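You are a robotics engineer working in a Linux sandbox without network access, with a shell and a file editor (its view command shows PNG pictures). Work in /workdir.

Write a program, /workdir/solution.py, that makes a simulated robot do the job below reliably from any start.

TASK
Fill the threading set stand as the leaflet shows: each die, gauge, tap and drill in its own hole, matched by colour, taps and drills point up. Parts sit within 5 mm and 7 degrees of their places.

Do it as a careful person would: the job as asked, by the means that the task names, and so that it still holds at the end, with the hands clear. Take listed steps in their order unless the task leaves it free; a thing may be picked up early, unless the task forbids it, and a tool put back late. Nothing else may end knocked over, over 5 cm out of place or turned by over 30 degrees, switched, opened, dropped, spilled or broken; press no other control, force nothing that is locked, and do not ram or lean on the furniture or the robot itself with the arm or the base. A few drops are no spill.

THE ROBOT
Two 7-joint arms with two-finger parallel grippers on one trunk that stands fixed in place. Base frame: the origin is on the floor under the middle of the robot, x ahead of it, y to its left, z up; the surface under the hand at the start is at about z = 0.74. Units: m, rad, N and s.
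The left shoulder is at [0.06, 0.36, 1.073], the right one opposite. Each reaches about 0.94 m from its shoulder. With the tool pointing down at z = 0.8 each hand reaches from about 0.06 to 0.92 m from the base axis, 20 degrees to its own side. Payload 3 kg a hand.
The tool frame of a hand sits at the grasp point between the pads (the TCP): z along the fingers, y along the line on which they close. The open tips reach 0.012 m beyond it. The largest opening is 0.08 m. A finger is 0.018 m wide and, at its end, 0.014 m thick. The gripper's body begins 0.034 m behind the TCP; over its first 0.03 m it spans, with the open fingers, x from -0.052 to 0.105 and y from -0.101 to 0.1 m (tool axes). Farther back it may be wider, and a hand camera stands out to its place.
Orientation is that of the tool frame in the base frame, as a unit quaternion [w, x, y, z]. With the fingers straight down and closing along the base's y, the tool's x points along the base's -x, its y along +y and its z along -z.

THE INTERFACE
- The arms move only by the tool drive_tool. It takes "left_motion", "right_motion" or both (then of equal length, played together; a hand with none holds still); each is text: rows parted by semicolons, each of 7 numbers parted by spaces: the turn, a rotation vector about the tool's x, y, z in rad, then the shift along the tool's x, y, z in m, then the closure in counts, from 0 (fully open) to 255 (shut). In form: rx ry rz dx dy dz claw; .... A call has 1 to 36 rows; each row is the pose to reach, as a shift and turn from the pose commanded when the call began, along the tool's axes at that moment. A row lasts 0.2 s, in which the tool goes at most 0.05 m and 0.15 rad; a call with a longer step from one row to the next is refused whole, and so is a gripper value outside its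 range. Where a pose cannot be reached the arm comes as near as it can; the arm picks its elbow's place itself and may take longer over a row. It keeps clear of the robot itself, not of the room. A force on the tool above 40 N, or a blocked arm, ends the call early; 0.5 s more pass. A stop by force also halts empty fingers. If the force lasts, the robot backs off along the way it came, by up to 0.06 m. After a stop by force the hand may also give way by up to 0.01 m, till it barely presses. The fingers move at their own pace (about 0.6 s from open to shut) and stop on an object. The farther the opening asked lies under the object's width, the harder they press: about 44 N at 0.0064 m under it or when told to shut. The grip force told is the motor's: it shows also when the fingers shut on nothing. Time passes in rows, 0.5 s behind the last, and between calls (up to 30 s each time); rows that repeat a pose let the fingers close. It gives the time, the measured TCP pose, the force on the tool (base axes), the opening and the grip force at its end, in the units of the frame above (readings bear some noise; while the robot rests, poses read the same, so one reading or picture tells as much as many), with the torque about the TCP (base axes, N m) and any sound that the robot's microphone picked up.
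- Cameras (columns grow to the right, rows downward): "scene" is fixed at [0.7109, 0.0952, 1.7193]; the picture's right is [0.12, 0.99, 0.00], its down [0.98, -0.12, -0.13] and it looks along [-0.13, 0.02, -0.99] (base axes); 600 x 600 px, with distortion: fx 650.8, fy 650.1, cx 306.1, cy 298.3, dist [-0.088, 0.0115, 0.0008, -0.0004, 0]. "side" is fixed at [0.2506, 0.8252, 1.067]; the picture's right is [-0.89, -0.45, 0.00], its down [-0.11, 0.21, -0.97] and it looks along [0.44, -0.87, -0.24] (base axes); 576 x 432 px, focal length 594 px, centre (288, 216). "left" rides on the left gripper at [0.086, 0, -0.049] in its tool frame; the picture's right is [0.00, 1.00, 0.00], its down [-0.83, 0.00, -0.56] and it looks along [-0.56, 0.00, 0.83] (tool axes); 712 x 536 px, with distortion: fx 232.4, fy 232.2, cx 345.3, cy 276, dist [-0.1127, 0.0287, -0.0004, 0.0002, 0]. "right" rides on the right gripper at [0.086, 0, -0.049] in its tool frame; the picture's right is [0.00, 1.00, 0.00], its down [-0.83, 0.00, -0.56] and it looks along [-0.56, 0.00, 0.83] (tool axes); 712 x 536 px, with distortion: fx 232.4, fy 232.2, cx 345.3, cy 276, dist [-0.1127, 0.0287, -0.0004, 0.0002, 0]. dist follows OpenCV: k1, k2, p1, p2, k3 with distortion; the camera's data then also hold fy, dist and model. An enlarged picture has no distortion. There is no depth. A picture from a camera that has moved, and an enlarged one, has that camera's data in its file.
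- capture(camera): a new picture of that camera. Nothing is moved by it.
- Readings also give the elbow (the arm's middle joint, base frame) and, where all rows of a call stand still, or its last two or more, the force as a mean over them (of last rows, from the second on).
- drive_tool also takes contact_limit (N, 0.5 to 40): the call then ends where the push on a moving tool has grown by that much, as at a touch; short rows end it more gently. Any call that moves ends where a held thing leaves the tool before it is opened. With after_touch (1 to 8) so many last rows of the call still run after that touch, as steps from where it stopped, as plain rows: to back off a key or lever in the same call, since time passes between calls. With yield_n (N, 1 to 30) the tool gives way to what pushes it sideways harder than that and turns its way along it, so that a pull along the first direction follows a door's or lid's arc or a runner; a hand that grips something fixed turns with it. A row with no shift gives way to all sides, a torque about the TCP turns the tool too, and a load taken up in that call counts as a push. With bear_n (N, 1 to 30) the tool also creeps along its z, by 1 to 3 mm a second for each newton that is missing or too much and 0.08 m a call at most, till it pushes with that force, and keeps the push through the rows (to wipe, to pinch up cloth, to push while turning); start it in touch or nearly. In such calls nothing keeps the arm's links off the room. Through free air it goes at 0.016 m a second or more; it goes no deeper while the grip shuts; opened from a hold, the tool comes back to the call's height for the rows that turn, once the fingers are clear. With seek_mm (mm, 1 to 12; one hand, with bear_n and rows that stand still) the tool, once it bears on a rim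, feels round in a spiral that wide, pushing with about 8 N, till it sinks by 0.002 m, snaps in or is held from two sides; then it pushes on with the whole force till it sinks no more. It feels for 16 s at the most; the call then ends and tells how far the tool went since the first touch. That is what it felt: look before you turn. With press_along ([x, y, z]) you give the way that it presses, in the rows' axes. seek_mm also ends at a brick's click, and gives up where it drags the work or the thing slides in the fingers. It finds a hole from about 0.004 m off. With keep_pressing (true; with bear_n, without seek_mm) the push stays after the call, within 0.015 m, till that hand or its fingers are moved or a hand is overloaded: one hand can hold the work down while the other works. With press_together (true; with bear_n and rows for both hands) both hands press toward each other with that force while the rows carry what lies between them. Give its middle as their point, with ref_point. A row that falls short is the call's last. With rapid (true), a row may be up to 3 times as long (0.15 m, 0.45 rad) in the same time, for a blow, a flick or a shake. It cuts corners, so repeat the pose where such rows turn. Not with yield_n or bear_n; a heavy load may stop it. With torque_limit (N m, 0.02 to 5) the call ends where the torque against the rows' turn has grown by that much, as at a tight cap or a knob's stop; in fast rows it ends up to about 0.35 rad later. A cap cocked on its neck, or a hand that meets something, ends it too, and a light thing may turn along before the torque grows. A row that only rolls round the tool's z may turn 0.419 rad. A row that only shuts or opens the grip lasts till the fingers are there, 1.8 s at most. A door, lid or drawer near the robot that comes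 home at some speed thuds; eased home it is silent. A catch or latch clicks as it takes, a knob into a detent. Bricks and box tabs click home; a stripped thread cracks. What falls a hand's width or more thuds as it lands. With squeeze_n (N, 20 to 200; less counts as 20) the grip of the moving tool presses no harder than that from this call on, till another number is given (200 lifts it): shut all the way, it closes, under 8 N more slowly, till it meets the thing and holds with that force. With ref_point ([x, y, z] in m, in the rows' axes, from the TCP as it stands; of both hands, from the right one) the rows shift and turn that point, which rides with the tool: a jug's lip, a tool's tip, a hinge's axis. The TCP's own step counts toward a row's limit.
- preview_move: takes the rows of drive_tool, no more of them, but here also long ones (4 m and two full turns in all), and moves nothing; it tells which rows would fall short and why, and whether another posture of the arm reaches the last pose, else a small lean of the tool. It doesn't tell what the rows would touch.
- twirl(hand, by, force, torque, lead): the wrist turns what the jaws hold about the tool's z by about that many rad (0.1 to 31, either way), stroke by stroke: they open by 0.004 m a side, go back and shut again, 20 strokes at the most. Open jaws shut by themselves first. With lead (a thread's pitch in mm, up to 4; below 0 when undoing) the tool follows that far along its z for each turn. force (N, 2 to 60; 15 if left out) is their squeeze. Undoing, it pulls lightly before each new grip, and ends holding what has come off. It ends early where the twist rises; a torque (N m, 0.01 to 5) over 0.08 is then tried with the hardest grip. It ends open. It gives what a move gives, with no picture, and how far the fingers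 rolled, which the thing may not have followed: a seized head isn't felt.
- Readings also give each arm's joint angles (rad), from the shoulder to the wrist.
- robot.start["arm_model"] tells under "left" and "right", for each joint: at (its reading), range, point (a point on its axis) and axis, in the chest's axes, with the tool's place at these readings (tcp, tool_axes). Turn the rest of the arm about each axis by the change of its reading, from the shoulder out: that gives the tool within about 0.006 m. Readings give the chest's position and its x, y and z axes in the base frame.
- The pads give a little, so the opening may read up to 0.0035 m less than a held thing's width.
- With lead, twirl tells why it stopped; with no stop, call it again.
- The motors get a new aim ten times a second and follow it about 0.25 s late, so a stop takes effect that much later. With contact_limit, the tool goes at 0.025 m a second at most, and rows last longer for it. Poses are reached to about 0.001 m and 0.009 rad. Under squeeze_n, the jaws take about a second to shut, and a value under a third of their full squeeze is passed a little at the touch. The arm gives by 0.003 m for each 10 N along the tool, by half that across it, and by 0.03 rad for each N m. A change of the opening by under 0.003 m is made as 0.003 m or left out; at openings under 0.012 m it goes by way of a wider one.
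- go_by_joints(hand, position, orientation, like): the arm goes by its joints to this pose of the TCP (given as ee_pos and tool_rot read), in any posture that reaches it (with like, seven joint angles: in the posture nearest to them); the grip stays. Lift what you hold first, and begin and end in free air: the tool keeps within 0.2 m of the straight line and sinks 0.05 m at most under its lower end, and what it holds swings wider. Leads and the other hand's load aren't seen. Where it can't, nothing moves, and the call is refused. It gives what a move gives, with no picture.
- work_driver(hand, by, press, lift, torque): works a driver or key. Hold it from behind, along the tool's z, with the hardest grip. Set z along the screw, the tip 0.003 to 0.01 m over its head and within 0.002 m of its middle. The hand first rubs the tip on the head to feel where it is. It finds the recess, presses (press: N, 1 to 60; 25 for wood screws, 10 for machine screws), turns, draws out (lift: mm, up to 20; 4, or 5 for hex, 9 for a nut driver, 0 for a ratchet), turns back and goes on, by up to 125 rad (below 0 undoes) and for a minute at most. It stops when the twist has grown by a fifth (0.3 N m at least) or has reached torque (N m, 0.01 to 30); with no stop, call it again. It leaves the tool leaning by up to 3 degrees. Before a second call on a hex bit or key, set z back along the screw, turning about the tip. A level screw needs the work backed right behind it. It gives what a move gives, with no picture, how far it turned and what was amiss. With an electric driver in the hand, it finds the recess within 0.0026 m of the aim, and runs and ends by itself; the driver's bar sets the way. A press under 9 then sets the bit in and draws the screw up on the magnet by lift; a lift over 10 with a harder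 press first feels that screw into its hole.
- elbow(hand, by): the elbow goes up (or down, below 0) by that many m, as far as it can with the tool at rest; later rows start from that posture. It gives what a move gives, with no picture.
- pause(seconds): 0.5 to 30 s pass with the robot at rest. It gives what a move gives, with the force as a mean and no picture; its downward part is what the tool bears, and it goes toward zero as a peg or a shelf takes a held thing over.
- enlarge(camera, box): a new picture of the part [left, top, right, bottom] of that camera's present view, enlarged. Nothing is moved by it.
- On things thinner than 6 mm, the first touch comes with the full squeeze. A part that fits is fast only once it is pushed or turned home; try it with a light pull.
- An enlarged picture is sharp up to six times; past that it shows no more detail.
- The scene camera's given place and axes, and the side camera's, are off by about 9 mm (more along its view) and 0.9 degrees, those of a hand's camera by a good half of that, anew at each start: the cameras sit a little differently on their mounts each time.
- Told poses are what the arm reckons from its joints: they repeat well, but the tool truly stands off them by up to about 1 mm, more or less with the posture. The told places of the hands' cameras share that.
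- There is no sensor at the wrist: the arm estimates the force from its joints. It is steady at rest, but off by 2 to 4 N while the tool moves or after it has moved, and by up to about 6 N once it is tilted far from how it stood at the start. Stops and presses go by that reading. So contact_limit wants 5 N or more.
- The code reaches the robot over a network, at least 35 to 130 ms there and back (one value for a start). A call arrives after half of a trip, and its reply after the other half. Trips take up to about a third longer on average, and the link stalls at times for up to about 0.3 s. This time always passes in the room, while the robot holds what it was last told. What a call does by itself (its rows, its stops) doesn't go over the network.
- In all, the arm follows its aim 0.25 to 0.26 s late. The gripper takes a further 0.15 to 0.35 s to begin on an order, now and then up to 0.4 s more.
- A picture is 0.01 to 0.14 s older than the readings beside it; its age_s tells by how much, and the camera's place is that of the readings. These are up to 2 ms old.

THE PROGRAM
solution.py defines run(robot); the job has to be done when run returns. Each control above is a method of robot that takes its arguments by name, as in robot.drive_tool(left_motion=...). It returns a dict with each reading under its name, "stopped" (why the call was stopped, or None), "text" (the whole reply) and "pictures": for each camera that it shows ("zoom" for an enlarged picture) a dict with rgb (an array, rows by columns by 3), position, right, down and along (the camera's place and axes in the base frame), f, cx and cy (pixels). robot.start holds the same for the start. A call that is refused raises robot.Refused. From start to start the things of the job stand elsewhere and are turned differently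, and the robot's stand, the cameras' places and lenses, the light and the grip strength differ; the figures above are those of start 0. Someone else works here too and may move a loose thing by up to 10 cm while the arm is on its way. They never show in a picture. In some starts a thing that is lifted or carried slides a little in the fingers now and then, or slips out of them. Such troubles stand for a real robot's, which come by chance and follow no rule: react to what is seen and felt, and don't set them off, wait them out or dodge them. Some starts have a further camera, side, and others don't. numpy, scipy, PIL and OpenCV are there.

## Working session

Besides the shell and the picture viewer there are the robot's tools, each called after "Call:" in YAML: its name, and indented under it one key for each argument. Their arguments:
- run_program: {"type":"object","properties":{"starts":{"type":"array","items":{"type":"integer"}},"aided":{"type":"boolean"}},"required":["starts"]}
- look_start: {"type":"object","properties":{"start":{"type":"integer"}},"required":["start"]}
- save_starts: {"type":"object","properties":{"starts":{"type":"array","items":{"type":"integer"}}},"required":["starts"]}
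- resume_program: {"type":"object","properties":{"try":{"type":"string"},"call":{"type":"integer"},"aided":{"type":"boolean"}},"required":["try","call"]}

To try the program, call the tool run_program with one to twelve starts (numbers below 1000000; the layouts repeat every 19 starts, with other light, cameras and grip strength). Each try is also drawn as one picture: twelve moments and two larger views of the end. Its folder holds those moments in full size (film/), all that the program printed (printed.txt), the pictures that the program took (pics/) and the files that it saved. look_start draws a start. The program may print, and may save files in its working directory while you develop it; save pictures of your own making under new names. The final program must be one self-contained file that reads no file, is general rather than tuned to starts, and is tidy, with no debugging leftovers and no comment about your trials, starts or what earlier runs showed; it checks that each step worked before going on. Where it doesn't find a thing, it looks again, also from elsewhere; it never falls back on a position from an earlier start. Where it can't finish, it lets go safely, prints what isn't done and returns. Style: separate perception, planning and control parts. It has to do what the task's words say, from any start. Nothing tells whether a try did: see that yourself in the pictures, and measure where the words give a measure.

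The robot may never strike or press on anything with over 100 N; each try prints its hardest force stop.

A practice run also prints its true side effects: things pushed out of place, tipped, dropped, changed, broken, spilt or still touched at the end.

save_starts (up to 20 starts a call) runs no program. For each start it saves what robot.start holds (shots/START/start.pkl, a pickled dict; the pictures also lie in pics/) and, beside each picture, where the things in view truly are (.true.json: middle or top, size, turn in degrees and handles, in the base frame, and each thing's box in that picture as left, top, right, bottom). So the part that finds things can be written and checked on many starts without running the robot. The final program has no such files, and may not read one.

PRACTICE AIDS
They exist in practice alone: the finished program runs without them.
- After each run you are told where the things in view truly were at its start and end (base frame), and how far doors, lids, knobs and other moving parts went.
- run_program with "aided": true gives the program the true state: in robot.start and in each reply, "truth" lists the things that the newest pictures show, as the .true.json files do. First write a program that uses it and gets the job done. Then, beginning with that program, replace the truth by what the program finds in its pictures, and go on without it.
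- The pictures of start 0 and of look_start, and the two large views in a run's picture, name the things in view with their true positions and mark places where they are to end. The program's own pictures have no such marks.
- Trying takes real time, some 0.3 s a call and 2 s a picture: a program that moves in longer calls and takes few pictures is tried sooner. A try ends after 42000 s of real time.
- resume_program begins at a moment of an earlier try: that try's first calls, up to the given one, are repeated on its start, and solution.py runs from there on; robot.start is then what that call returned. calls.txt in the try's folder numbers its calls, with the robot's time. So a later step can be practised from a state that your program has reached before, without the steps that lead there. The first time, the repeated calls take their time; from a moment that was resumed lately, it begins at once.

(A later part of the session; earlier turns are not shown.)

```bash
cd /workdir && ls && ls src dev && wc -l src/* && cat src/1_model.py
```

```text
dev
pics
runs
shots
solution.py
src
start0
v
dev:
__pycache__
build.sh
cal0.pkl
cal11.pkl
cal18.pkl
cal27.pkl
cal29.pkl
cal3.pkl
cal36.pkl
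cal4.pkl
hook.py
m1.py
m2.py
m3.py
mont.py
o1.txt
o2.txt
showlog.py
sol.py
t0.py
t1.py
t10.py
t11.py
t2.py
t3.py
t4.py
t5.py
t6.py
t7.py
t8.py
t9.py
truth.py
xb.py

src:
1_model.py
2_views.py
3_parts.py
4_plan.py
5_control.py
  203 src/1_model.py
  299 src/2_views.py
  259 src/3_parts.py
  333 src/4_plan.py
  112 src/5_control.py
 1206 total
"""Fill the threading set stand: dies, then gauges, taps and drills, each into the hole of its colour.

The file has five parts: what is known of the things (model), finding them in pictures (perception),
choosing grasps and ways (planning), moving the arms (control) and the job itself (task).
"""
import itertools

import cv2
import numpy as np
from scipy.optimize import least_squares
from scipy.spatial.transform import Rotation

# ======================================================================================================
# Model: poses, and the shapes of the stand and its parts
# ======================================================================================================

MM = 1e-3
UP = np.array([0.0, 0.0, 1.0])
HANDS = ("left", "right")
COLOURS = ("yellow", "blue", "red", "green")
KINDS = ("die", "gauge", "tap", "drill")  # in the leaflet's order

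TABLE_Z = 0.74
RACK_Z = TABLE_Z + 26 * MM
STAND_Z = TABLE_Z + 36 * MM
RING_Z = STAND_Z + 0.6 * MM  # the printed rings, where the stand's frame has its origin
STAND_HALF = np.array([0.12, 0.09])
WOOD_TINT = np.array([0.125, 0.0, -0.29])  # logarithms of red, green and blue over green
LEAFLET_SLOPE = 2.0
LEAFLET_TOP = TABLE_Z + 0.28


def unit(v):
    return v / np.maximum(np.linalg.norm(v, axis=-1, keepdims=True), 1e-12)


def turn(vector):
    return Rotation.from_rotvec(vector).as_matrix()


def about_up(angle):
    return turn(UP * angle)


def wrap(angle, period=2 * np.pi):
    return (angle + period / 2) % period - period / 2


def grid(*axes):
    return np.stack(np.meshgrid(*axes, indexing="ij"), -1).reshape(-1, len(axes))


class Pose:
    """A rigid frame: rotation matrix R and origin p."""

    def __init__(self, R=None, p=(0, 0, 0)):
        self.R = np.eye(3) if R is None else np.array(R, float)
        self.p = np.array(p, float)

    def __call__(self, points):
        return np.asarray(points) @ self.R.T + self.p

    def __matmul__(self, other):
        return Pose(self.R @ other.R, self(other.p))

    def inverse(self):
        return Pose(self.R.T, -self.R.T @ self.p)

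    def shifted(self, by):
        return Pose(self.R, self.p + by)

    def nudged(self, step):
        """This frame shifted by step[:3] and turned about its origin by step[3:], in the outer axes."""
        return Pose(turn(step[3:]) @ self.R, self.p + step[:3])

    def step_to(self, other):
        return np.r_[other.p - self.p, Rotation.from_matrix(other.R @ self.R.T).as_rotvec()]

    @property
    def axis(self):
        return self.R[:, 2]

    @property
    def yaw(self):
        return np.arctan2(self.R[1, 0], self.R[0, 0])


class Part:
    """One part of the set. Its frame has the origin at its foot and z along its axis; a gauge's flats face +-y."""

    LENGTH = dict(die=(9, 11, 14, 18), gauge=(66, 70, 74, 78), tap=(72, 80, 89, 102), drill=(109, 117, 133, 160))
    FOOT = dict(die=(25, 30, 38, 45), gauge=(8, 10, 12, 16), tap=(8, 10, 9, 12.5), drill=(6.8, 8.5, 10.2, 14))
    HEAD = dict(die=(25, 30, 38, 45), gauge=(12, 14, 16, 20), tap=(8, 10, 12, 16), drill=(6.8, 8.5, 10.2, 14))
    ROW = dict(die=-52, gauge=-2, tap=36, drill=73)
    RACK_DEPTH = dict(die=0, gauge=20, tap=22, drill=22)
    HOLE_DEPTH = dict(die=5, gauge=20, tap=22, drill=22)

    def __init__(self, kind, colour):
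        size = COLOURS.index(colour)
        self.kind, self.colour, self.name = kind, colour, f"{colour} {kind}"
        self.length = self.LENGTH[kind][size] * MM
        self.foot_radius = self.FOOT[kind][size] * MM / 2
        self.head_radius = self.HEAD[kind][size] * MM / 2
        self.rack_depth = self.RACK_DEPTH[kind] * MM
        self.hole_depth = self.HOLE_DEPTH[kind] * MM
        self.hole = np.array([-87 + 58 * size, self.ROW[kind], 0]) * MM
        self.ring_radius = self.foot_radius + 3.7 * MM
        self.mesh = Mesh(self.profile())
        painted = self.mesh.centres[self.mesh.finish == PAINT, 2]
        self.paint_height = (painted.min() + painted.max()) / 2

    def radius_at(self, height):
        """The outer radius, a gauge's corners included."""
        wide = self.head_radius * (1.155 if self.kind == "gauge" else 1)
        return np.where(height > (20 * MM if self.kind == "gauge" else 0.6 * self.length), wide, self.foot_radius)

    def spine(self, pose):
        """Points along the axis and the radius at each."""
        heights = np.linspace(0, self.length, int(self.length / (3 * MM)) + 2)
        return pose(heights[:, None] * UP), self.radius_at(heights)

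    def profile(self):
        """Rings from the foot up: height and radius in mm, the finish from there on, and whether it is six-sided."""
        top, foot, head = self.length / MM, self.foot_radius / MM, self.head_radius / MM
        if self.kind == "die":
            bevel, band = DIE[0] + DIE[1] * top, DIE[2] + DIE[3] * top
            return [(0, 0.7 * foot, STEEL), (0, foot - bevel, STEEL), (bevel, foot, PAINT), (band, foot, STEEL),
                    (top - band, foot, PAINT), (top - bevel, foot, STEEL), (top, foot - bevel, STEEL),
                    (top, 0.85 * foot, STEEL), (top, 0.7 * foot, VAGUE), (top, 0, VAGUE)]
        if self.kind == "gauge":
            return [(0, 0, STEEL), (0, foot - GAUGE[0], STEEL), (GAUGE[0], foot - GAUGE[4], STEEL), (15, foot - GAUGE[4], VAGUE), (15, 0.8 * foot, VAGUE),
                    (GAUGE[1], 0.8 * foot, PAINT), (GAUGE[1], head - GAUGE[2], PAINT, True), (GAUGE[1] + GAUGE[2], head + GAUGE[5], PAINT, True),
                    (top - GAUGE[3], head + GAUGE[5], PAINT, True), (top, head - GAUGE[3], PAINT, True), (top, 0, PAINT)]
        B = BAND[self.kind]
        if self.kind == "tap":
            return [(0, 0, VAGUE), (0, foot, VAGUE), (13, foot, BRASS), (B[0], foot + B[2], PAINT), (B[1], foot + B[2], BRASS),
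                    (0.66 * top, foot, BRASS), (0.68 * top, 0.93 * head, BRASS), (top, 0.85 * head, BRASS), (top, 0, BRASS)]
        return [(0, 0, STEEL), (0, foot, STEEL), (B[0], foot + B[2], PAINT), (B[1], foot + B[2], STEEL),
                (top - 0.6 * foot, foot, STEEL), (top, 0, STEEL)]


DIE = [0.5, 0.02, 0.0, 0.29]
GAUGE = [0.7, 21.3, 1.0, 1.0, 0.1, 0.0]
BAND = dict(tap=[24.4, 33.4, 0.0], drill=[24.4, 33.4, 0.0])
PAINT, STEEL, BRASS, VAGUE = range(4)


class Mesh:
    """A turned shape as small faces, with the edges between them."""

    SIDES = 36

    def __init__(self, profile):
        angles = np.arange(self.SIDES) * 2 * np.pi / self.SIDES
        circle = np.c_[np.cos(angles), np.sin(angles), 0 * angles]
        hexagon = circle / np.cos(wrap(angles - np.pi / 6, np.pi / 3))[:, None]
        rings = [((hexagon if six else circle * 1.0025) * radius + UP * z) * MM for z, radius, _, *six in profile]
        corners, finish = [], []
        for low, high, (_, _, kind, *_) in zip(rings, rings[1:], profile):
            pieces = int(np.ceil(max(high[0, 2] - low[0, 2], 1e-9) / ((1.5 if kind == PAINT else 4) * MM)))
            corners += [low + (high - low) * k / pieces for k in range(pieces)]
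            finish += [kind] * pieces
        corners = np.array(corners + rings[-1:])
        beside = np.roll(corners, -1, 1)
        self.heights, self.radii = corners[:, 0, 2], np.linalg.norm(corners[..., :2], axis=2).min(1)
        self.corners = corners.reshape(-1, 3)
        self.centres = ((corners + beside)[:-1] + (corners + beside)[1:]).reshape(-1, 3) / 4
        self.normals = unit(np.cross(beside[1:] - corners[:-1], corners[1:] - beside[:-1])).reshape(-1, 3)
        self.finish = np.repeat(finish, self.SIDES)
        face = np.arange(len(self.centres)).reshape(-1, self.SIDES)
        self.edge_faces = np.r_[np.c_[face[:-1].ravel(), face[1:].ravel()],
                                np.c_[np.roll(face, 1, 1).ravel(), face.ravel()]]
        starts = np.r_[corners[1:-1].reshape(-1, 3), corners[:-1].reshape(-1, 3)]
        ends = np.r_[beside[1:-1].reshape(-1, 3), corners[1:].reshape(-1, 3)]
        self.edge_points, self.edge_tangents = (starts + ends) / 2, unit(ends - starts)

    def hidden(self, points, eye):
        """Which points the shape itself hides from the eye."""
        along = points[:, None] + unit(eye - points)[:, None] * np.arange(2, 40, 2)[:, None] * MM
        radius = np.interp(along[..., 2], self.heights, self.radii, left=0, right=0)
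        return np.any(np.linalg.norm(along[..., :2], axis=2) < radius - 0.4 * MM, 1)

    def seen_from(self, eye):
        """Faces in sight (centres, finishes), and the outline (points, tangents, way out, finish within)."""
        facing = np.sum(self.normals * unit(eye - self.centres), 1)
        a, b = self.edge_faces.T
        first = np.where((facing[a] > 0) != (facing[b] > 0), facing[a] > 0, self.finish[a] == PAINT)
        inner, outer = np.where(first, a, b), np.where(first, b, a)
        rim = (facing[inner] > 0) & (facing[outer] <= 0) & (self.finish[inner] != VAGUE)
        border = (np.minimum(facing[a], facing[b]) > 0) & (self.finish[inner] == PAINT) & (self.finish[outer] != PAINT)
        crease = ((np.minimum(facing[a], facing[b]) > 0.15) & (self.finish[a] == PAINT) & (self.finish[b] == PAINT)
                  & (np.sum(self.normals[a] * self.normals[b], 1) < 0.85))
        outward = np.where(rim[:, None], self.normals[a] + self.normals[b], self.edge_points - self.centres[inner])
        within = np.where(crease, VAGUE, self.finish[inner])
        edges = np.flatnonzero(rim | border | crease)
        edges = edges[~self.hidden(self.edge_points[edges], eye)]
        faces = np.flatnonzero((facing > 0.25) & (self.finish != VAGUE))[::5]
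        faces = faces[~self.hidden(self.centres[faces], eye)]
        return ((self.centres[faces], self.finish[faces]),
                (self.edge_points[edges], self.edge_tangents[edges], unit(outward[edges]), within[edges]))


PARTS = [Part(kind, colour) for kind in KINDS for colour in COLOURS]
```

```bash
cd /workdir && cat src/2_views.py
```

```text
# ======================================================================================================
# Perception: pictures
# ======================================================================================================

class View:
    """One picture with its camera's geometry and its colour maps."""

    def __init__(self, picture, mount_error=None, cast=(0, 0, 0)):
        self.picture, self.rgb, self.cast = picture, picture["rgb"], np.array(cast, np.float32)
        self.size = np.array(self.rgb.shape[1::-1])
        self.focal = np.array([picture["f"], picture.get("fy", picture["f"])], float)
        self.centre = np.array([picture["cx"], picture["cy"]]) - 0.5
        self.dist = np.array(picture.get("dist", np.zeros(5)), float)
        axes = np.column_stack([picture["right"], picture["down"], picture["along"]])
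        self.told = Pose(Rotation.from_matrix(axes).as_matrix(), picture["position"])
        self.pose = self.told @ (mount_error or Pose())
        self._maps = {}

    def project(self, points, pose=None):
        """Pixels of points; those behind the camera or far outside its view land off the picture."""
        pose = pose or self.pose
        local = (np.asarray(points) - pose.p) @ pose.R
        depth = np.maximum(local[..., 2], 1e-4)
        x, y = local[..., 0] / depth, local[..., 1] / depth
        if self.dist.any():
            k1, k2, p1, p2, _ = self.dist
            r2 = np.minimum(x * x + y * y, 6.0)
            gain = 1 + r2 * (k1 + k2 * r2)
            x, y = (x * gain + 2 * p1 * x * y + p2 * (r2 + 2 * x * x),
                    y * gain + 2 * p2 * x * y + p1 * (r2 + 2 * y * y))
        return np.stack([x, y], -1) * self.focal + self.centre

    def rays(self, pixels):
        matrix = np.array([[self.focal[0], 0, self.centre[0]], [0, self.focal[1], self.centre[1]], [0, 0, 1]])
        flat = cv2.undistortPoints(np.array(pixels, float).reshape(-1, 1, 2), matrix, self.dist)[:, 0]
        return unit(np.c_[flat, np.ones(len(flat))]) @ self.pose.R.T

    def on_level(self, pixels, z):
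        rays = self.rays(pixels)
        return self.pose.p + rays * (z - self.pose.p[2]) / rays[:, 2:]

    def inside(self, pixels, border=2):
        return np.all((pixels >= border) & (pixels <= self.size - 1 - border), -1)

    def pixels_per_metre(self, point):
        return self.focal[0] / max((point - self.pose.p) @ self.pose.axis, 0.01)

    def map(self, name):
        """'log' is the picture's logarithm; a colour's name gives how strongly each pixel has that colour."""
        if name not in self._maps:
            if name == "log":
                result = np.log(cv2.GaussianBlur(self.rgb.astype(np.float32), (0, 0), 0.7) + 14) - self.cast
            else:
                result = colour_strength(self.map("log"), name)
            self._maps[name] = result
        return self._maps[name]

    def sample(self, name, pixels):
        """A map's values at any array of pixels; zero off the picture."""
        flat = np.clip(pixels, -9, 9999).reshape(-1, 2)
        count, width = len(flat), 1024
        padded = np.zeros(((count // width + 1) * width, 2), np.float32)
        padded[:count] = flat
        image = self.map(name)
        values = cv2.remap(image, padded.reshape(-1, width, 2), None, cv2.INTER_LINEAR)
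        return values.reshape((-1,) + image.shape[2:])[:count].reshape(pixels.shape[:-1] + image.shape[2:])


def ramp(value, zero, one):
    return np.clip((value - zero) / (one - zero), 0, 1)


def colour_strength(log, colour):
    """Zero on wood. For the four colours near one on the stand's printed rings and more on the parts' paint."""
    r, g, b = log[..., 0], log[..., 1], log[..., 2]
    if colour == "steel":
        return ramp(g - b, 0.29, 0.19) * ramp(g - b, -0.3, -0.2) * ramp(np.abs(r - g - 0.05), 0.2, 0.13)
    if colour == "brass":
        return ramp(g - b, 0.32, 0.44) * ramp(g - b, 1.3, 1.0) * ramp(np.abs(r - g - 0.16), 0.22, 0.14)
    if colour == "red":
        strength = (r - np.maximum(g, b) - 0.3) / 0.45
    elif colour == "green":
        strength = (g - np.maximum(r, b) + 0.05) / 0.45
    elif colour == "blue":
        strength = (b - np.maximum(r, g) + 0.03) / 0.45
    else:
        strength = (g - b - 0.38 - 3 * np.maximum(np.abs(r - g - 0.2) - 0.25, 0)) / 0.5
    return np.maximum(strength, 0)


def colour_cast(view, stand):
    """The camera's colour cast, from how the stand's bare wood looks in one of its views."""
    pixels = view.project(stand(grid(np.arange(-0.1, 0.1, 0.004), np.arange(-0.08, 0.08, 0.004), [0])))
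    log = view.sample("log", pixels[view.inside(pixels)]) + view.cast
    return np.median(log - log[:, 1:2], 0) - WOOD_TINT


def peak(profiles, offsets):
    """Place (between the samples) and height of each row's highest point."""
    rows = np.arange(len(profiles))
    best = np.clip(profiles.argmax(1), 1, profiles.shape[1] - 2)
    before, top, after = profiles[rows, best - 1], profiles[rows, best], profiles[rows, best + 1]
    fraction = np.clip(0.5 * (before - after) / np.minimum(before - 2 * top + after, -1e-9), -1, 1)
    interior = top >= np.maximum(before, after)
    return offsets[best] + fraction * (offsets[1] - offsets[0]), top * interior


def across(view, pose, outline):
    """Pixels of an outline's points, its outward normals in the picture, and how many pixels a mm outward makes."""
    points, tangents, outward = outline[:3]
    pixels = view.project(pose(points))
    normals = unit(view.project(pose(points + tangents * 1e-5)) - pixels)[:, ::-1] * [-1, 1]
    per_mm = np.sum((view.project(pose(points + outward * 0.1 * MM)) - pixels) * normals, 1) * 10
    return pixels, normals * np.where(per_mm < 0, -1, 1)[:, None], np.abs(per_mm)


def contrast_across(view, colour, pixels, side):
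    """How much of a colour ends at these pixels going outward or, with no colour, how much anything changes."""
    inner, outer = (view.sample(colour or "log", pixels + sign * side) for sign in (-1, 1))
    if colour:
        return np.minimum(inner, 2.5) - np.minimum(outer, 2.5)
    change = inner - outer
    brightness = change.mean(-1)
    return np.hypot(brightness, 2 * np.linalg.norm(change - brightness[..., None], axis=-1))


class Edges:
    """The edges in one view that lie nearest, within reach, to an outline at a given pose."""

    def __init__(self, view, pose, outline, colour, reach, contrast):
        pixels, normals, per_mm = across(view, pose, outline)
        offsets = np.linspace(-1, 1, 25)
        span = np.maximum(per_mm * reach / MM, 2.5)
        line = pixels[:, None] + (span[:, None] * offsets)[..., None] * normals[:, None]
        side = normals[:, None] * np.maximum(np.clip(0.5 * per_mm, 0.8, 1.5), span / 16)[:, None, None]
        offset, height = peak(contrast_across(view, colour, line, side) * (1 - 0.4 * offsets ** 2), offsets)
        good = (height > contrast) & (per_mm > 0.7) & view.inside(line[:, [0, -1]]).all(1)
        self.view, self.points, self.normals = view, outline[0][good], normals[good]
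        self.pixels = (pixels + (offset * span)[:, None] * normals)[good]

    def residuals(self, pose):
        """Distances in pixels from the found edges to the outline."""
        return np.sum((self.view.project(pose(self.points)) - self.pixels) * self.normals, 1)


def robust_solve(residuals, start, sigma, rounds=4):
    """Gauss-Newton with outliers weighed down and a prior of zero +- sigma; gives the solution and its covariance."""
    x, sigma = np.array(start, float), np.asarray(sigma, float)
    for _ in range(rounds):
        r = residuals(x)
        slopes = np.column_stack([(residuals(x + step) - r) / 1e-6 for step in np.eye(len(x)) * 1e-6])
        weighted = slopes.T / (1 + (r / 2) ** 2)
        information = weighted @ slopes + np.diag(sigma ** -2)
        x = x - np.linalg.solve(information, weighted @ r + x / sigma ** 2)
    return x, np.linalg.inv(information)


# ======================================================================================================
# Perception: the stand
# ======================================================================================================

def search_stand(view, centre, half, yaws, cell=1.5 * MM):
    """Rough pose of the stand's top, by matching its sixteen rings against the view laid flat, and a 0..1 score."""
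    margin = 0.14
    xs, ys = (np.arange(c - h - margin, c + h + margin, cell) for c, h in zip(centre, half))
    pixels = view.project(grid(xs, ys, [RING_Z])).reshape(len(xs), len(ys), 2)
    painted = {colour: np.minimum(view.sample(colour, pixels), 0.6) / 0.6 for colour in COLOURS}
    distance = np.hypot(*np.mgrid[-24:25, -24:25]) * cell
    responses = []
    for part in PARTS:
        ring = np.abs(distance - part.ring_radius + 1.3 * MM) < 1.1 * MM
        around = np.abs(distance - part.ring_radius - 3 * MM) < 1.1 * MM
        kernel = (ring / ring.sum() - around / around.sum()).astype(np.float32)
        response = cv2.filter2D(painted[part.colour], -1, kernel)
        responses.append(cv2.GaussianBlur(cv2.dilate(np.maximum(response, 0), np.ones((3, 3))), (0, 0), 1))
    edge = int(margin / cell)
    rows, columns = len(xs) - 2 * edge, len(ys) - 2 * edge
    best = (-1.0, None)
    for yaw in yaws:
        total = np.zeros((rows, columns), np.float32)
        for part, response in zip(PARTS, responses):
            i, j = np.round((about_up(yaw) @ part.hole)[:2] / cell).astype(int) + edge
            total += response[i:i + rows, j:j + columns]
        i, j = np.unravel_index(total.argmax(), total.shape)
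        if total[i, j] / len(PARTS) > best[0]:
            best = (total[i, j] / len(PARTS), Pose(about_up(yaw), [xs[i + edge], ys[j + edge], RING_Z]))
    return best[1], best[0]


def ring_edges(view, stand, reach):
    """The outer edges of the sixteen rings, one Edges each."""
    found = []
    for part in PARTS:
        angles = np.linspace(0, 2 * np.pi, 48 if part.kind == "die" else 24, endpoint=False)
        outward = np.c_[np.cos(angles), np.sin(angles), 0 * angles]
        outline = (part.hole + part.ring_radius * outward, np.cross(UP, outward), outward)
        found.append(Edges(view, stand, outline, part.colour, reach, contrast=0.2))
    return found


def fit_stand(views, guess, shift=5 * MM, lean=0.02):
    """The stand's pose as views from one place show it, and how many rings agree with it."""
    sigma = [10 * MM, 10 * MM, shift, lean, lean, 0.05]
    step, rings = np.zeros(6), []
    for reach, noise in ((3 * MM, 3.0), (2 * MM, 1.5), (1.2 * MM, 0.7), (0.8 * MM, 0.4)):
        rings = [ring for view in views for ring in ring_edges(view, guess.nudged(step), reach)]
        step, _ = robust_solve(
            lambda x: np.concatenate([ring.residuals(guess.nudged(x)) for ring in rings]) / noise, step, sigma)
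    stand = guess.nudged(step)
    matched = np.array([np.sum(np.abs(ring.residuals(stand)) < 1) >= 9 for ring in rings])
    return stand, int(matched.reshape(len(views), -1).any(0).sum())


def calibrate_mount(sightings, guess):
    """A hand camera's offset from its told place, from (told camera pose, stand pose in the camera) pairs."""
    def stand_at(x):
        return guess.nudged(np.r_[x[6:8], 0, 0, 0, x[8]])

    def residuals(x):
        error, stand = Pose().nudged(x[:6]), stand_at(x)
        return np.concatenate([stand.step_to(told @ error @ seen) / ([0.5 * MM] * 3 + [0.002] * 3)
                               for told, seen in sightings])

    sigma = [6 * MM] * 3 + [0.01] * 3 + [0.05, 0.05, 0.1]
    x = least_squares(lambda x: np.r_[residuals(x), x / sigma], np.zeros(9), x_scale=sigma, loss="soft_l1").x
    return Pose().nudged(x[:6]), stand_at(x), np.abs(residuals(x)).max()


def level(stand):
    """A pose of the stand with its tilt and height put right."""
    return Pose(about_up(stand.yaw), [stand.p[0], stand.p[1], RING_Z])


# ======================================================================================================
# Perception: the surroundings
# ======================================================================================================

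CELL = 2 * MM
MAP_X, MAP_Y = np.arange(0.1, 1.2, CELL), np.arange(-0.8, 0.8, CELL)
MAP_POINTS = grid(MAP_X, MAP_Y, [TABLE_Z]).reshape(len(MAP_X), len(MAP_Y), 3)


def cell_of(points):
    i = np.clip(np.rint((points[..., 0] - MAP_X[0]) / CELL).astype(int), 0, len(MAP_X) - 1)
    j = np.clip(np.rint((points[..., 1] - MAP_Y[0]) / CELL).astype(int), 0, len(MAP_Y) - 1)
    return i, j


def disc(radius):
    size = 2 * int(round(radius / CELL)) + 1
    return cv2.getStructuringElement(cv2.MORPH_ELLIPSE, (size, size))


def find_leaflet(view, stand):
    """Frame on the line behind the stand where the white leaflet meets the table; its x points away."""
    ahead, skew = grid(np.arange(0.08, 0.5, CELL), np.radians(np.arange(-15, 16))).T[:, :, None]
    along = np.linspace(-0.15, 0.15, 40)

    def whiteness(offset):
        x = stand.p[0] + ahead + offset - np.tan(skew) * along
        points = np.stack(np.broadcast_arrays(x, stand.p[1] + along, TABLE_Z), -1)
        return view.sample("log", view.project(points))[..., 2]

    score = np.clip(whiteness(3 * MM) - np.maximum(whiteness(-3 * MM), whiteness(-12 * MM)), -0.3, 0.3).mean(1)
    nearest = ahead[score >= 0.75 * score.max(), 0].min()
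    best = np.argmax(score * (ahead[:, 0] < nearest + 15 * MM))
    return Pose(about_up(skew[best, 0]), [stand.p[0] + ahead[best, 0], stand.p[1], TABLE_Z])


def map_clutter(view, stand):
    """Where the view shows something other than bare table or the stand; things as small as the parts are left out."""
    log = view.sample("log", view.project(MAP_POINTS))
    tint = log - log[..., 1:2] - WOOD_TINT
    wood = (np.abs(tint[..., 0]) < 0.06) & (np.abs(tint[..., 2] + 0.02) < 0.15) & (log[..., 1] > 0)
    other = cv2.medianBlur((~wood & ~covered_by_stand(stand, 20 * MM)).astype(np.uint8), 9)
    return cv2.morphologyEx(other, cv2.MORPH_OPEN, disc(24 * MM)) > 0


def map_racks(slots):
    """Where the racks are, from the places of the parts that stand in them."""
    mask = np.zeros(MAP_POINTS.shape[:2], np.uint8)
    if not len(slots):
        return mask > 0
    cells = np.column_stack(cell_of(np.array(slots))[::-1])
    for cell in cells:
        cv2.circle(mask, (int(cell[0]), int(cell[1])), int(45 * MM / CELL), 1, -1)
    count, labels = cv2.connectedComponents(mask)
    mask[:] = 0
    for label in range(1, count):
        middle, size, angle = cv2.minAreaRect(cells[labels[cells[:, 1], cells[:, 0]] == label].astype(np.float32))
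        size = np.array(size) + np.where(np.array(size) * CELL > 0.1, 68, 54) * MM / CELL
        cv2.fillConvexPoly(mask, np.int32(np.rint(cv2.boxPoints((middle, tuple(size), angle)))), 1)
    return mask > 0


def covered_by_stand(stand, margin=0.0):
    return (np.abs(stand.inverse()(MAP_POINTS)[..., :2]) < STAND_HALF + margin).all(-1)
```

```bash
cd /workdir && cat src/3_parts.py
```

```text
# ======================================================================================================
# Perception: the parts
# ======================================================================================================

def in_sight(view, part, pose, floor):
    """The part's faces and outline as the view's camera sees them, without what lies under the floor."""
    faces, outline = part.mesh.seen_from(pose.inverse()(view.pose.p))
    return [tuple(column[pose(group[0])[:, 2] > floor] for column in group) for group in (faces, outline)]


def likeness(view, part, pose, floor, shifts, slack=0.7 * MM):
    """How well (0..1) the view agrees with the part at this pose under each shift; NaN where it does not show."""
    (centres, finish), outline = in_sight(view, part, pose, floor)
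    middle = pose([0, 0, part.paint_height])
    scale = view.pixels_per_metre(middle)
    if scale < 0.8 / MM or not len(centres):
        return np.full(len(shifts), np.nan)
    moved = (view.project(middle + shifts) - view.project(middle))[:, None]
    spots = view.project(pose(centres)) + moved
    pixels, normals, _ = across(view, pose, outline)
    pixels, side = pixels + moved, normals * max(slack * scale, 1.3)
    painted, lined, bare = finish == PAINT, outline[3] == PAINT, np.isin(outline[3], (STEEL, BRASS))
    metal = "brass" if part.kind == "tap" else "steel"

    def share(where, value):
        inside = view.inside(where)
        return (np.clip(value, 0, 1) * inside).sum(1), inside.sum(1)

    fill, rim, shine, flank = (
        share(spots[:, painted], view.sample(part.colour, spots[:, painted]) / 1.2),
        share(pixels[:, lined], contrast_across(view, part.colour, pixels[:, lined], side[lined]) / 0.9),
        share(spots[:, ~painted], view.sample(metal, spots[:, ~painted]) / 0.8),
        share(pixels[:, bare], contrast_across(view, None, pixels[:, bare], side[bare]) / 0.35))
    paint = sum(total / (count + 1) for total, count in (fill, rim)) / 2
    body = sum(weight * (total + 4 * paint) / (count + 4) for weight, (total, count) in ((0.65, shine), (0.35, flank)))
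    weight = 0.15 if part.kind == "gauge" else 0.5
    shows = view.inside(view.project(middle + shifts), border=5)
    return np.where(shows, paint ** (1 - weight) * body ** weight, np.nan)


def best_shift(views, part, pose, floor, shifts, slack=0.7 * MM):
    """The shifted pose that the views agree with best, and how well. Half of the views may be blocked."""
    scores = -np.sort(-np.array([likeness(view, part, pose, floor, shifts, slack) for view in views]), 0)
    count = np.maximum(np.ceil(np.sum(~np.isnan(scores), 0) / 2), min(len(views), 2))
    mean = np.sum(np.nan_to_num(scores) * (np.arange(len(views))[:, None] < count), 0) / count
    return pose.shifted(shifts[mean.argmax()]), mean.max()


def part_edges(view, part, pose, floor, reach):
    """Edges of the paint, and the less sure ones of bare metal."""
    outline = in_sight(view, part, pose, floor)[1]
    painted = outline[3] == PAINT
    return (Edges(view, pose, [column[painted] for column in outline], part.colour, reach, 0.3),
            Edges(view, pose, [column[~painted] for column in outline], None, reach, 0.08))


def fit_part(views, part, prior, sigma, floor=0.0, pivot=0.0, start=None, reaches=(2, 1.2, 0.7, 0.4), blur=0.0):
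    """The pose that fits the edges. sigma is the prior's spread along and about the part's own axes at the pivot."""
    frame = prior @ Pose(p=UP * pivot)

    def pose_at(x):
        return frame @ Pose().nudged(x) @ Pose(p=-UP * pivot)

    step = np.zeros(6) if start is None else Pose().step_to(frame.inverse() @ start @ Pose(p=UP * pivot))
    for reach in reaches:
        groups = []
        for view in views:
            noise = np.hypot(0.6, np.hypot(reach * MM / 4, blur) * view.pixels_per_metre(prior.p))
            paint, metal = part_edges(view, part, pose_at(step), floor, reach * MM)
            groups += [(paint, noise), (metal, 3 * noise)]
        step, _ = robust_solve(
            lambda x: np.concatenate([edges.residuals(pose_at(x)) / noise for edges, noise in groups]), step, sigma, 3)
    return pose_at(step)


class Sighting:
    """Where a part is: its pose, the level under which it is hidden in a hole, and how well the pictures agree."""

    def __init__(self, pose, floor, score=1.0):
        self.pose, self.floor, self.score = pose, floor, score

    @property
    def upright(self):
        return self.pose.axis[2] > 0.9


def square(half, step):
    steps = np.arange(-half, half + step / 2, step)
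    return grid(steps, steps, [0])


def refine(views, part, guess, sigma, half=2 * MM, blur=0.0):
    """A sighting near a guessed one: the best shift (and a gauge's best spin), then the fit to the edges."""
    spins = np.radians([0, 15, 30, 45] if part.kind == "gauge" else [0])
    pose = guess.pose
    if half > 3 * MM:
        pose, _ = best_shift(views, part, pose, guess.floor, square(half, 1.5 * MM), 1.5 * MM)
    pose, _ = max((best_shift(views, part, pose @ Pose(about_up(spin)), guess.floor, square(1.5 * MM, 0.5 * MM))
                   for spin in spins), key=lambda found: found[1])
    sigma = list(sigma) + [0.3 if part.kind == "gauge" else 1e-4]
    pose = fit_part(views, part, pose, sigma, guess.floor, part.paint_height, reaches=(1.5, 1, 0.6, 0.4), blur=blur)
    return Sighting(pose, guess.floor, best_shift(views, part, pose, guess.floor, np.zeros((1, 3)))[1])


class Search:
    """Looks for parts in a set of views, within a rectangle of the table."""

    STEP = 1.5 * MM
    SURE, ENOUGH = 0.62, 0.5

    def __init__(self, views, low, high, stand, leaflet, found=()):
        self.views, self.stand, self.leaflet, self.found = views, stand, leaflet, dict(found)
        self.xs, self.ys = (np.arange(a, b, self.STEP) for a, b in zip(low, high))
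        self._flat = {}

    def flat(self, name, z):
        """The mean of a colour map over the views, laid flat at height z."""
        z = round(z / (2 * MM)) * 2 * MM
        if (name, z) not in self._flat:
            size = (len(self.ys), len(self.xs))
            total, count = np.zeros(size[::-1], np.float32), np.zeros(size[::-1], np.float32)
            for view in self.views:
                if view.dist.any():
                    continue
                origin = np.array([self.xs[0], self.ys[0], z]) - view.pose.p
                lens = np.array([[view.focal[0], 0, view.centre[0]], [0, view.focal[1], view.centre[1]], [0, 0, 1]])
                matrix = lens @ view.pose.R.T @ np.column_stack([[0, self.STEP, 0], [self.STEP, 0, 0], origin])
                laid = cv2.warpPerspective(view.map(name), matrix, size, flags=cv2.INTER_LINEAR | cv2.WARP_INVERSE_MAP,
                                           borderValue=-1e3)
                depth = (matrix[2, 0] * np.arange(size[0]) + matrix[2, 2])[None] + matrix[2, 1] * np.arange(size[1])[:, None]
                shows = (laid >= 0) & (depth > 0) & (depth < view.focal[0] * MM)
                total += np.minimum(laid, 2) * shows
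                count += shows
            self._flat[name, z] = total / np.maximum(count, 2)
        return self._flat[name, z]

    def spots(self, response, least, count):
        """Places (x, y) of a response's highest peaks."""
        response = cv2.GaussianBlur(response, (0, 0), 1)
        i, j = np.nonzero((response >= cv2.dilate(response, np.ones((15, 15)))) & (response > least))
        order = np.argsort(-response[i, j])[:count]
        return np.c_[self.xs[i[order]], self.ys[j[order]]]

    def paint_spots(self, colour, heights, count):
        paint = np.min([self.flat(colour, z) for z in heights], 0)
        return self.spots(cv2.morphologyEx(paint, cv2.MORPH_TOPHAT, np.ones((21, 21))), 0.35, count)

    def upright_guesses(self, part, floor, sunk):
        foot = floor - sunk
        if part.kind == "die":
            distance = np.hypot(*np.mgrid[-24:25, -24:25]) * self.STEP / part.foot_radius
            face, around = np.abs(distance - 0.82) < 0.13, np.abs(distance - 1.25) < 0.17
            kernel = (face / face.sum() - around / around.sum()).astype(np.float32)
            spots = self.spots(cv2.filter2D(self.flat("steel", foot + part.length), -1, kernel), 0.2, 5)
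        else:
            offsets = (-16 * MM, 0, 16 * MM) if part.kind == "gauge" else (0,)
            spots = self.paint_spots(part.colour, [foot + part.paint_height + offset for offset in offsets], 8)
        return [Sighting(Pose(p=[x, y, foot]), floor) for x, y in spots]

    def showing(self, point):
        """The few views that show a point most sharply."""
        views = [view for view in self.views if view.inside(view.project(point), border=8)]
        return sorted(views, key=lambda view: -view.pixels_per_metre(point))[:7]

    def best_of(self, part, guesses, sigma):
        rough = []
        for guess in guesses:
            views = self.showing(guess.pose([0, 0, part.paint_height]))
            if len(views) >= 2 and self.free(part, guess):
                shifts = square(3 * MM, 1.5 * MM) if guess.floor else grid(*[np.arange(-4, 4.1, 2) * MM] * 3)
                pose, score = best_shift(views, part, guess.pose, guess.floor, shifts, 1.2 * MM)
                rough.append((score, views, Sighting(pose, guess.floor)))
        rough.sort(key=lambda found: -found[0])
        found = [refine(views, part, guess, sigma, blur=0.3 * MM) for score, views, guess in rough[:3] if score > 0.3]
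        return max(found, key=lambda sighting: sighting.score, default=Sighting(None, None, 0.0))

    def standing(self, part):
        supports = [(RACK_Z, part.rack_depth)] + [(TABLE_Z, 0)] * (part.kind in ("die", "gauge"))
        return [guess for floor, sunk in supports for guess in self.upright_guesses(part, floor, sunk)]

    def fallen(self, part):
        """Guesses for a part that lies or leans anywhere."""
        levels = TABLE_Z + np.arange(4, 64, 4) * MM
        paint = np.array([cv2.GaussianBlur(self.flat(part.colour, z), (0, 0), 1.5) for z in levels])
        seeds = []
        for x, y in self.spots(cv2.morphologyEx(paint.max(0), cv2.MORPH_TOPHAT, np.ones((21, 21))), 0.35, 40):
            column = paint[:, np.abs(self.xs - x).argmin(), np.abs(self.ys - y).argmin()]
            high = column > 0.95 * column.max()
            seeds.append(np.array([x, y, levels[high].mean()]))
        seeds = [seed for seed in seeds if self.unexplained(seed)][:8]
        if part.kind != "die":
            return [guess for seed in seeds for guess in self.directions(part, seed)]
        flat = [guess for floor in (TABLE_Z, TABLE_Z + 14 * MM, RACK_Z, STAND_Z, STAND_Z + 6 * MM)
                for guess in self.upright_guesses(part, floor, 0)]
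        on_edge = [lying_pose(np.array([np.cos(a), np.sin(a), 0]), seed, part.paint_height)
                   for seed in seeds[:3] for a in np.radians(np.arange(0, 180, 15))]
        return [Sighting(pose, 0.0) for pose in [guess.pose for guess in flat] + on_edge]

    def directions(self, part, seed):
        """The best ways that a slender part can run through a spot of its paint."""
        yaw, pitch = grid(np.radians(np.arange(0, 360, 3)), np.radians(np.arange(-45, 80, 5))).T
        axes = np.c_[np.cos(yaw) * np.cos(pitch), np.sin(yaw) * np.cos(pitch), np.sin(pitch)]
        views = self.showing(seed)[:5]
        heights = np.linspace(2 * MM, part.length - 2 * MM, 16)
        painted = heights > 21 * MM if part.kind == "gauge" else np.abs(heights - part.paint_height) < 5 * MM
        metal = "brass" if part.kind == "tap" else "steel"
        found = []
        for at in part.paint_height + np.arange(-20, 21, 5) * MM if part.kind == "gauge" else [part.paint_height]:
            points = seed + axes[:, None] * (heights - at)[:, None]
            points = points[possible := points[..., 2].min(1) > TABLE_Z - 2 * MM]
            score = np.zeros(len(points))
            for view in views:
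                side = unit(np.cross(axes[possible][:, None], points - view.pose.p)) * (part.head_radius + 3 * MM)
                for name, which in ((part.colour, painted), (metal, ~painted)):
                    on, left, right = (np.minimum(view.sample(name, view.project((points + k * side)[:, which])), 1)
                                       for k in (0, -1, 1))
                    score += (on - 0.35 * (left + right)).sum(1)
            for _ in range(2 * bool(len(points))):
                axis = axes[possible][score.argmax()]
                found.append((score.max(), axis, at))
                score[axes[possible] @ axis > 0.9] = -np.inf
        found.sort(key=lambda entry: -entry[0])
        return [Sighting(lying_pose(axis, seed, at), 0.0) for _, axis, at in found[:3]]

    def unexplained(self, point):
        """Is this neither on a part already found, nor on a ring of the stand, nor on the leaflet?"""
        local = self.stand.inverse()(point)
        on_ring = any(abs(np.linalg.norm((local - part.hole)[:2]) - part.ring_radius + MM) < 3 * MM
                      for part in PARTS) and abs(local[2]) < 2.5 * MM
        on_part = any(np.min(np.linalg.norm(points - point, axis=1) - radii) < 2 * MM
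                      for points, radii in (part.spine(seen.pose) for part, seen in self.found.items()))
        return not on_ring and not on_part and self.leaflet.inverse()(point)[0] < 5 * MM

    def find(self, expected):
        """Sightings of the parts in expected, which maps each to a list of places to try first."""
        firm, loose = [2 * MM, 2 * MM, 0.2 * MM, 0.002, 0.002], [4 * MM] * 3 + [0.15, 0.15]
        stages = ((lambda part: expected[part], firm, self.SURE),
                  (lambda part: expected[part] + self.standing(part), firm, self.SURE),
                  (lambda part: expected[part] + self.standing(part) + self.fallen(part), loose, self.ENOUGH))
        for guesses, sigma, least in stages:
            sightings = {part: self.best_of(part, guesses(part), sigma) for part in expected if part not in self.found}
            for part, seen in sorted(sightings.items(), key=lambda entry: -entry[1].score):
                if seen.score >= least and self.free(part, seen):
                    self.found[part] = seen
        return self.found

    def free(self, part, sighting):
        middle = sighting.pose([0, 0, part.paint_height])
        return all(np.linalg.norm(seen.pose([0, 0, other.paint_height]) - middle) > (8 + 20 * (other.colour == part.colour)) * MM
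                   or np.min(np.linalg.norm(other.spine(seen.pose)[0] - middle, axis=1)) > 8 * MM
                   for other, seen in self.found.items())


def lying_pose(axis, point, height):
    """The frame of a part with this axis and a level y, whose point at that height over its foot is given."""
    y = unit(np.cross(UP, axis))
    return Pose(np.column_stack([np.cross(y, axis), y, axis]), point - axis * height)
```

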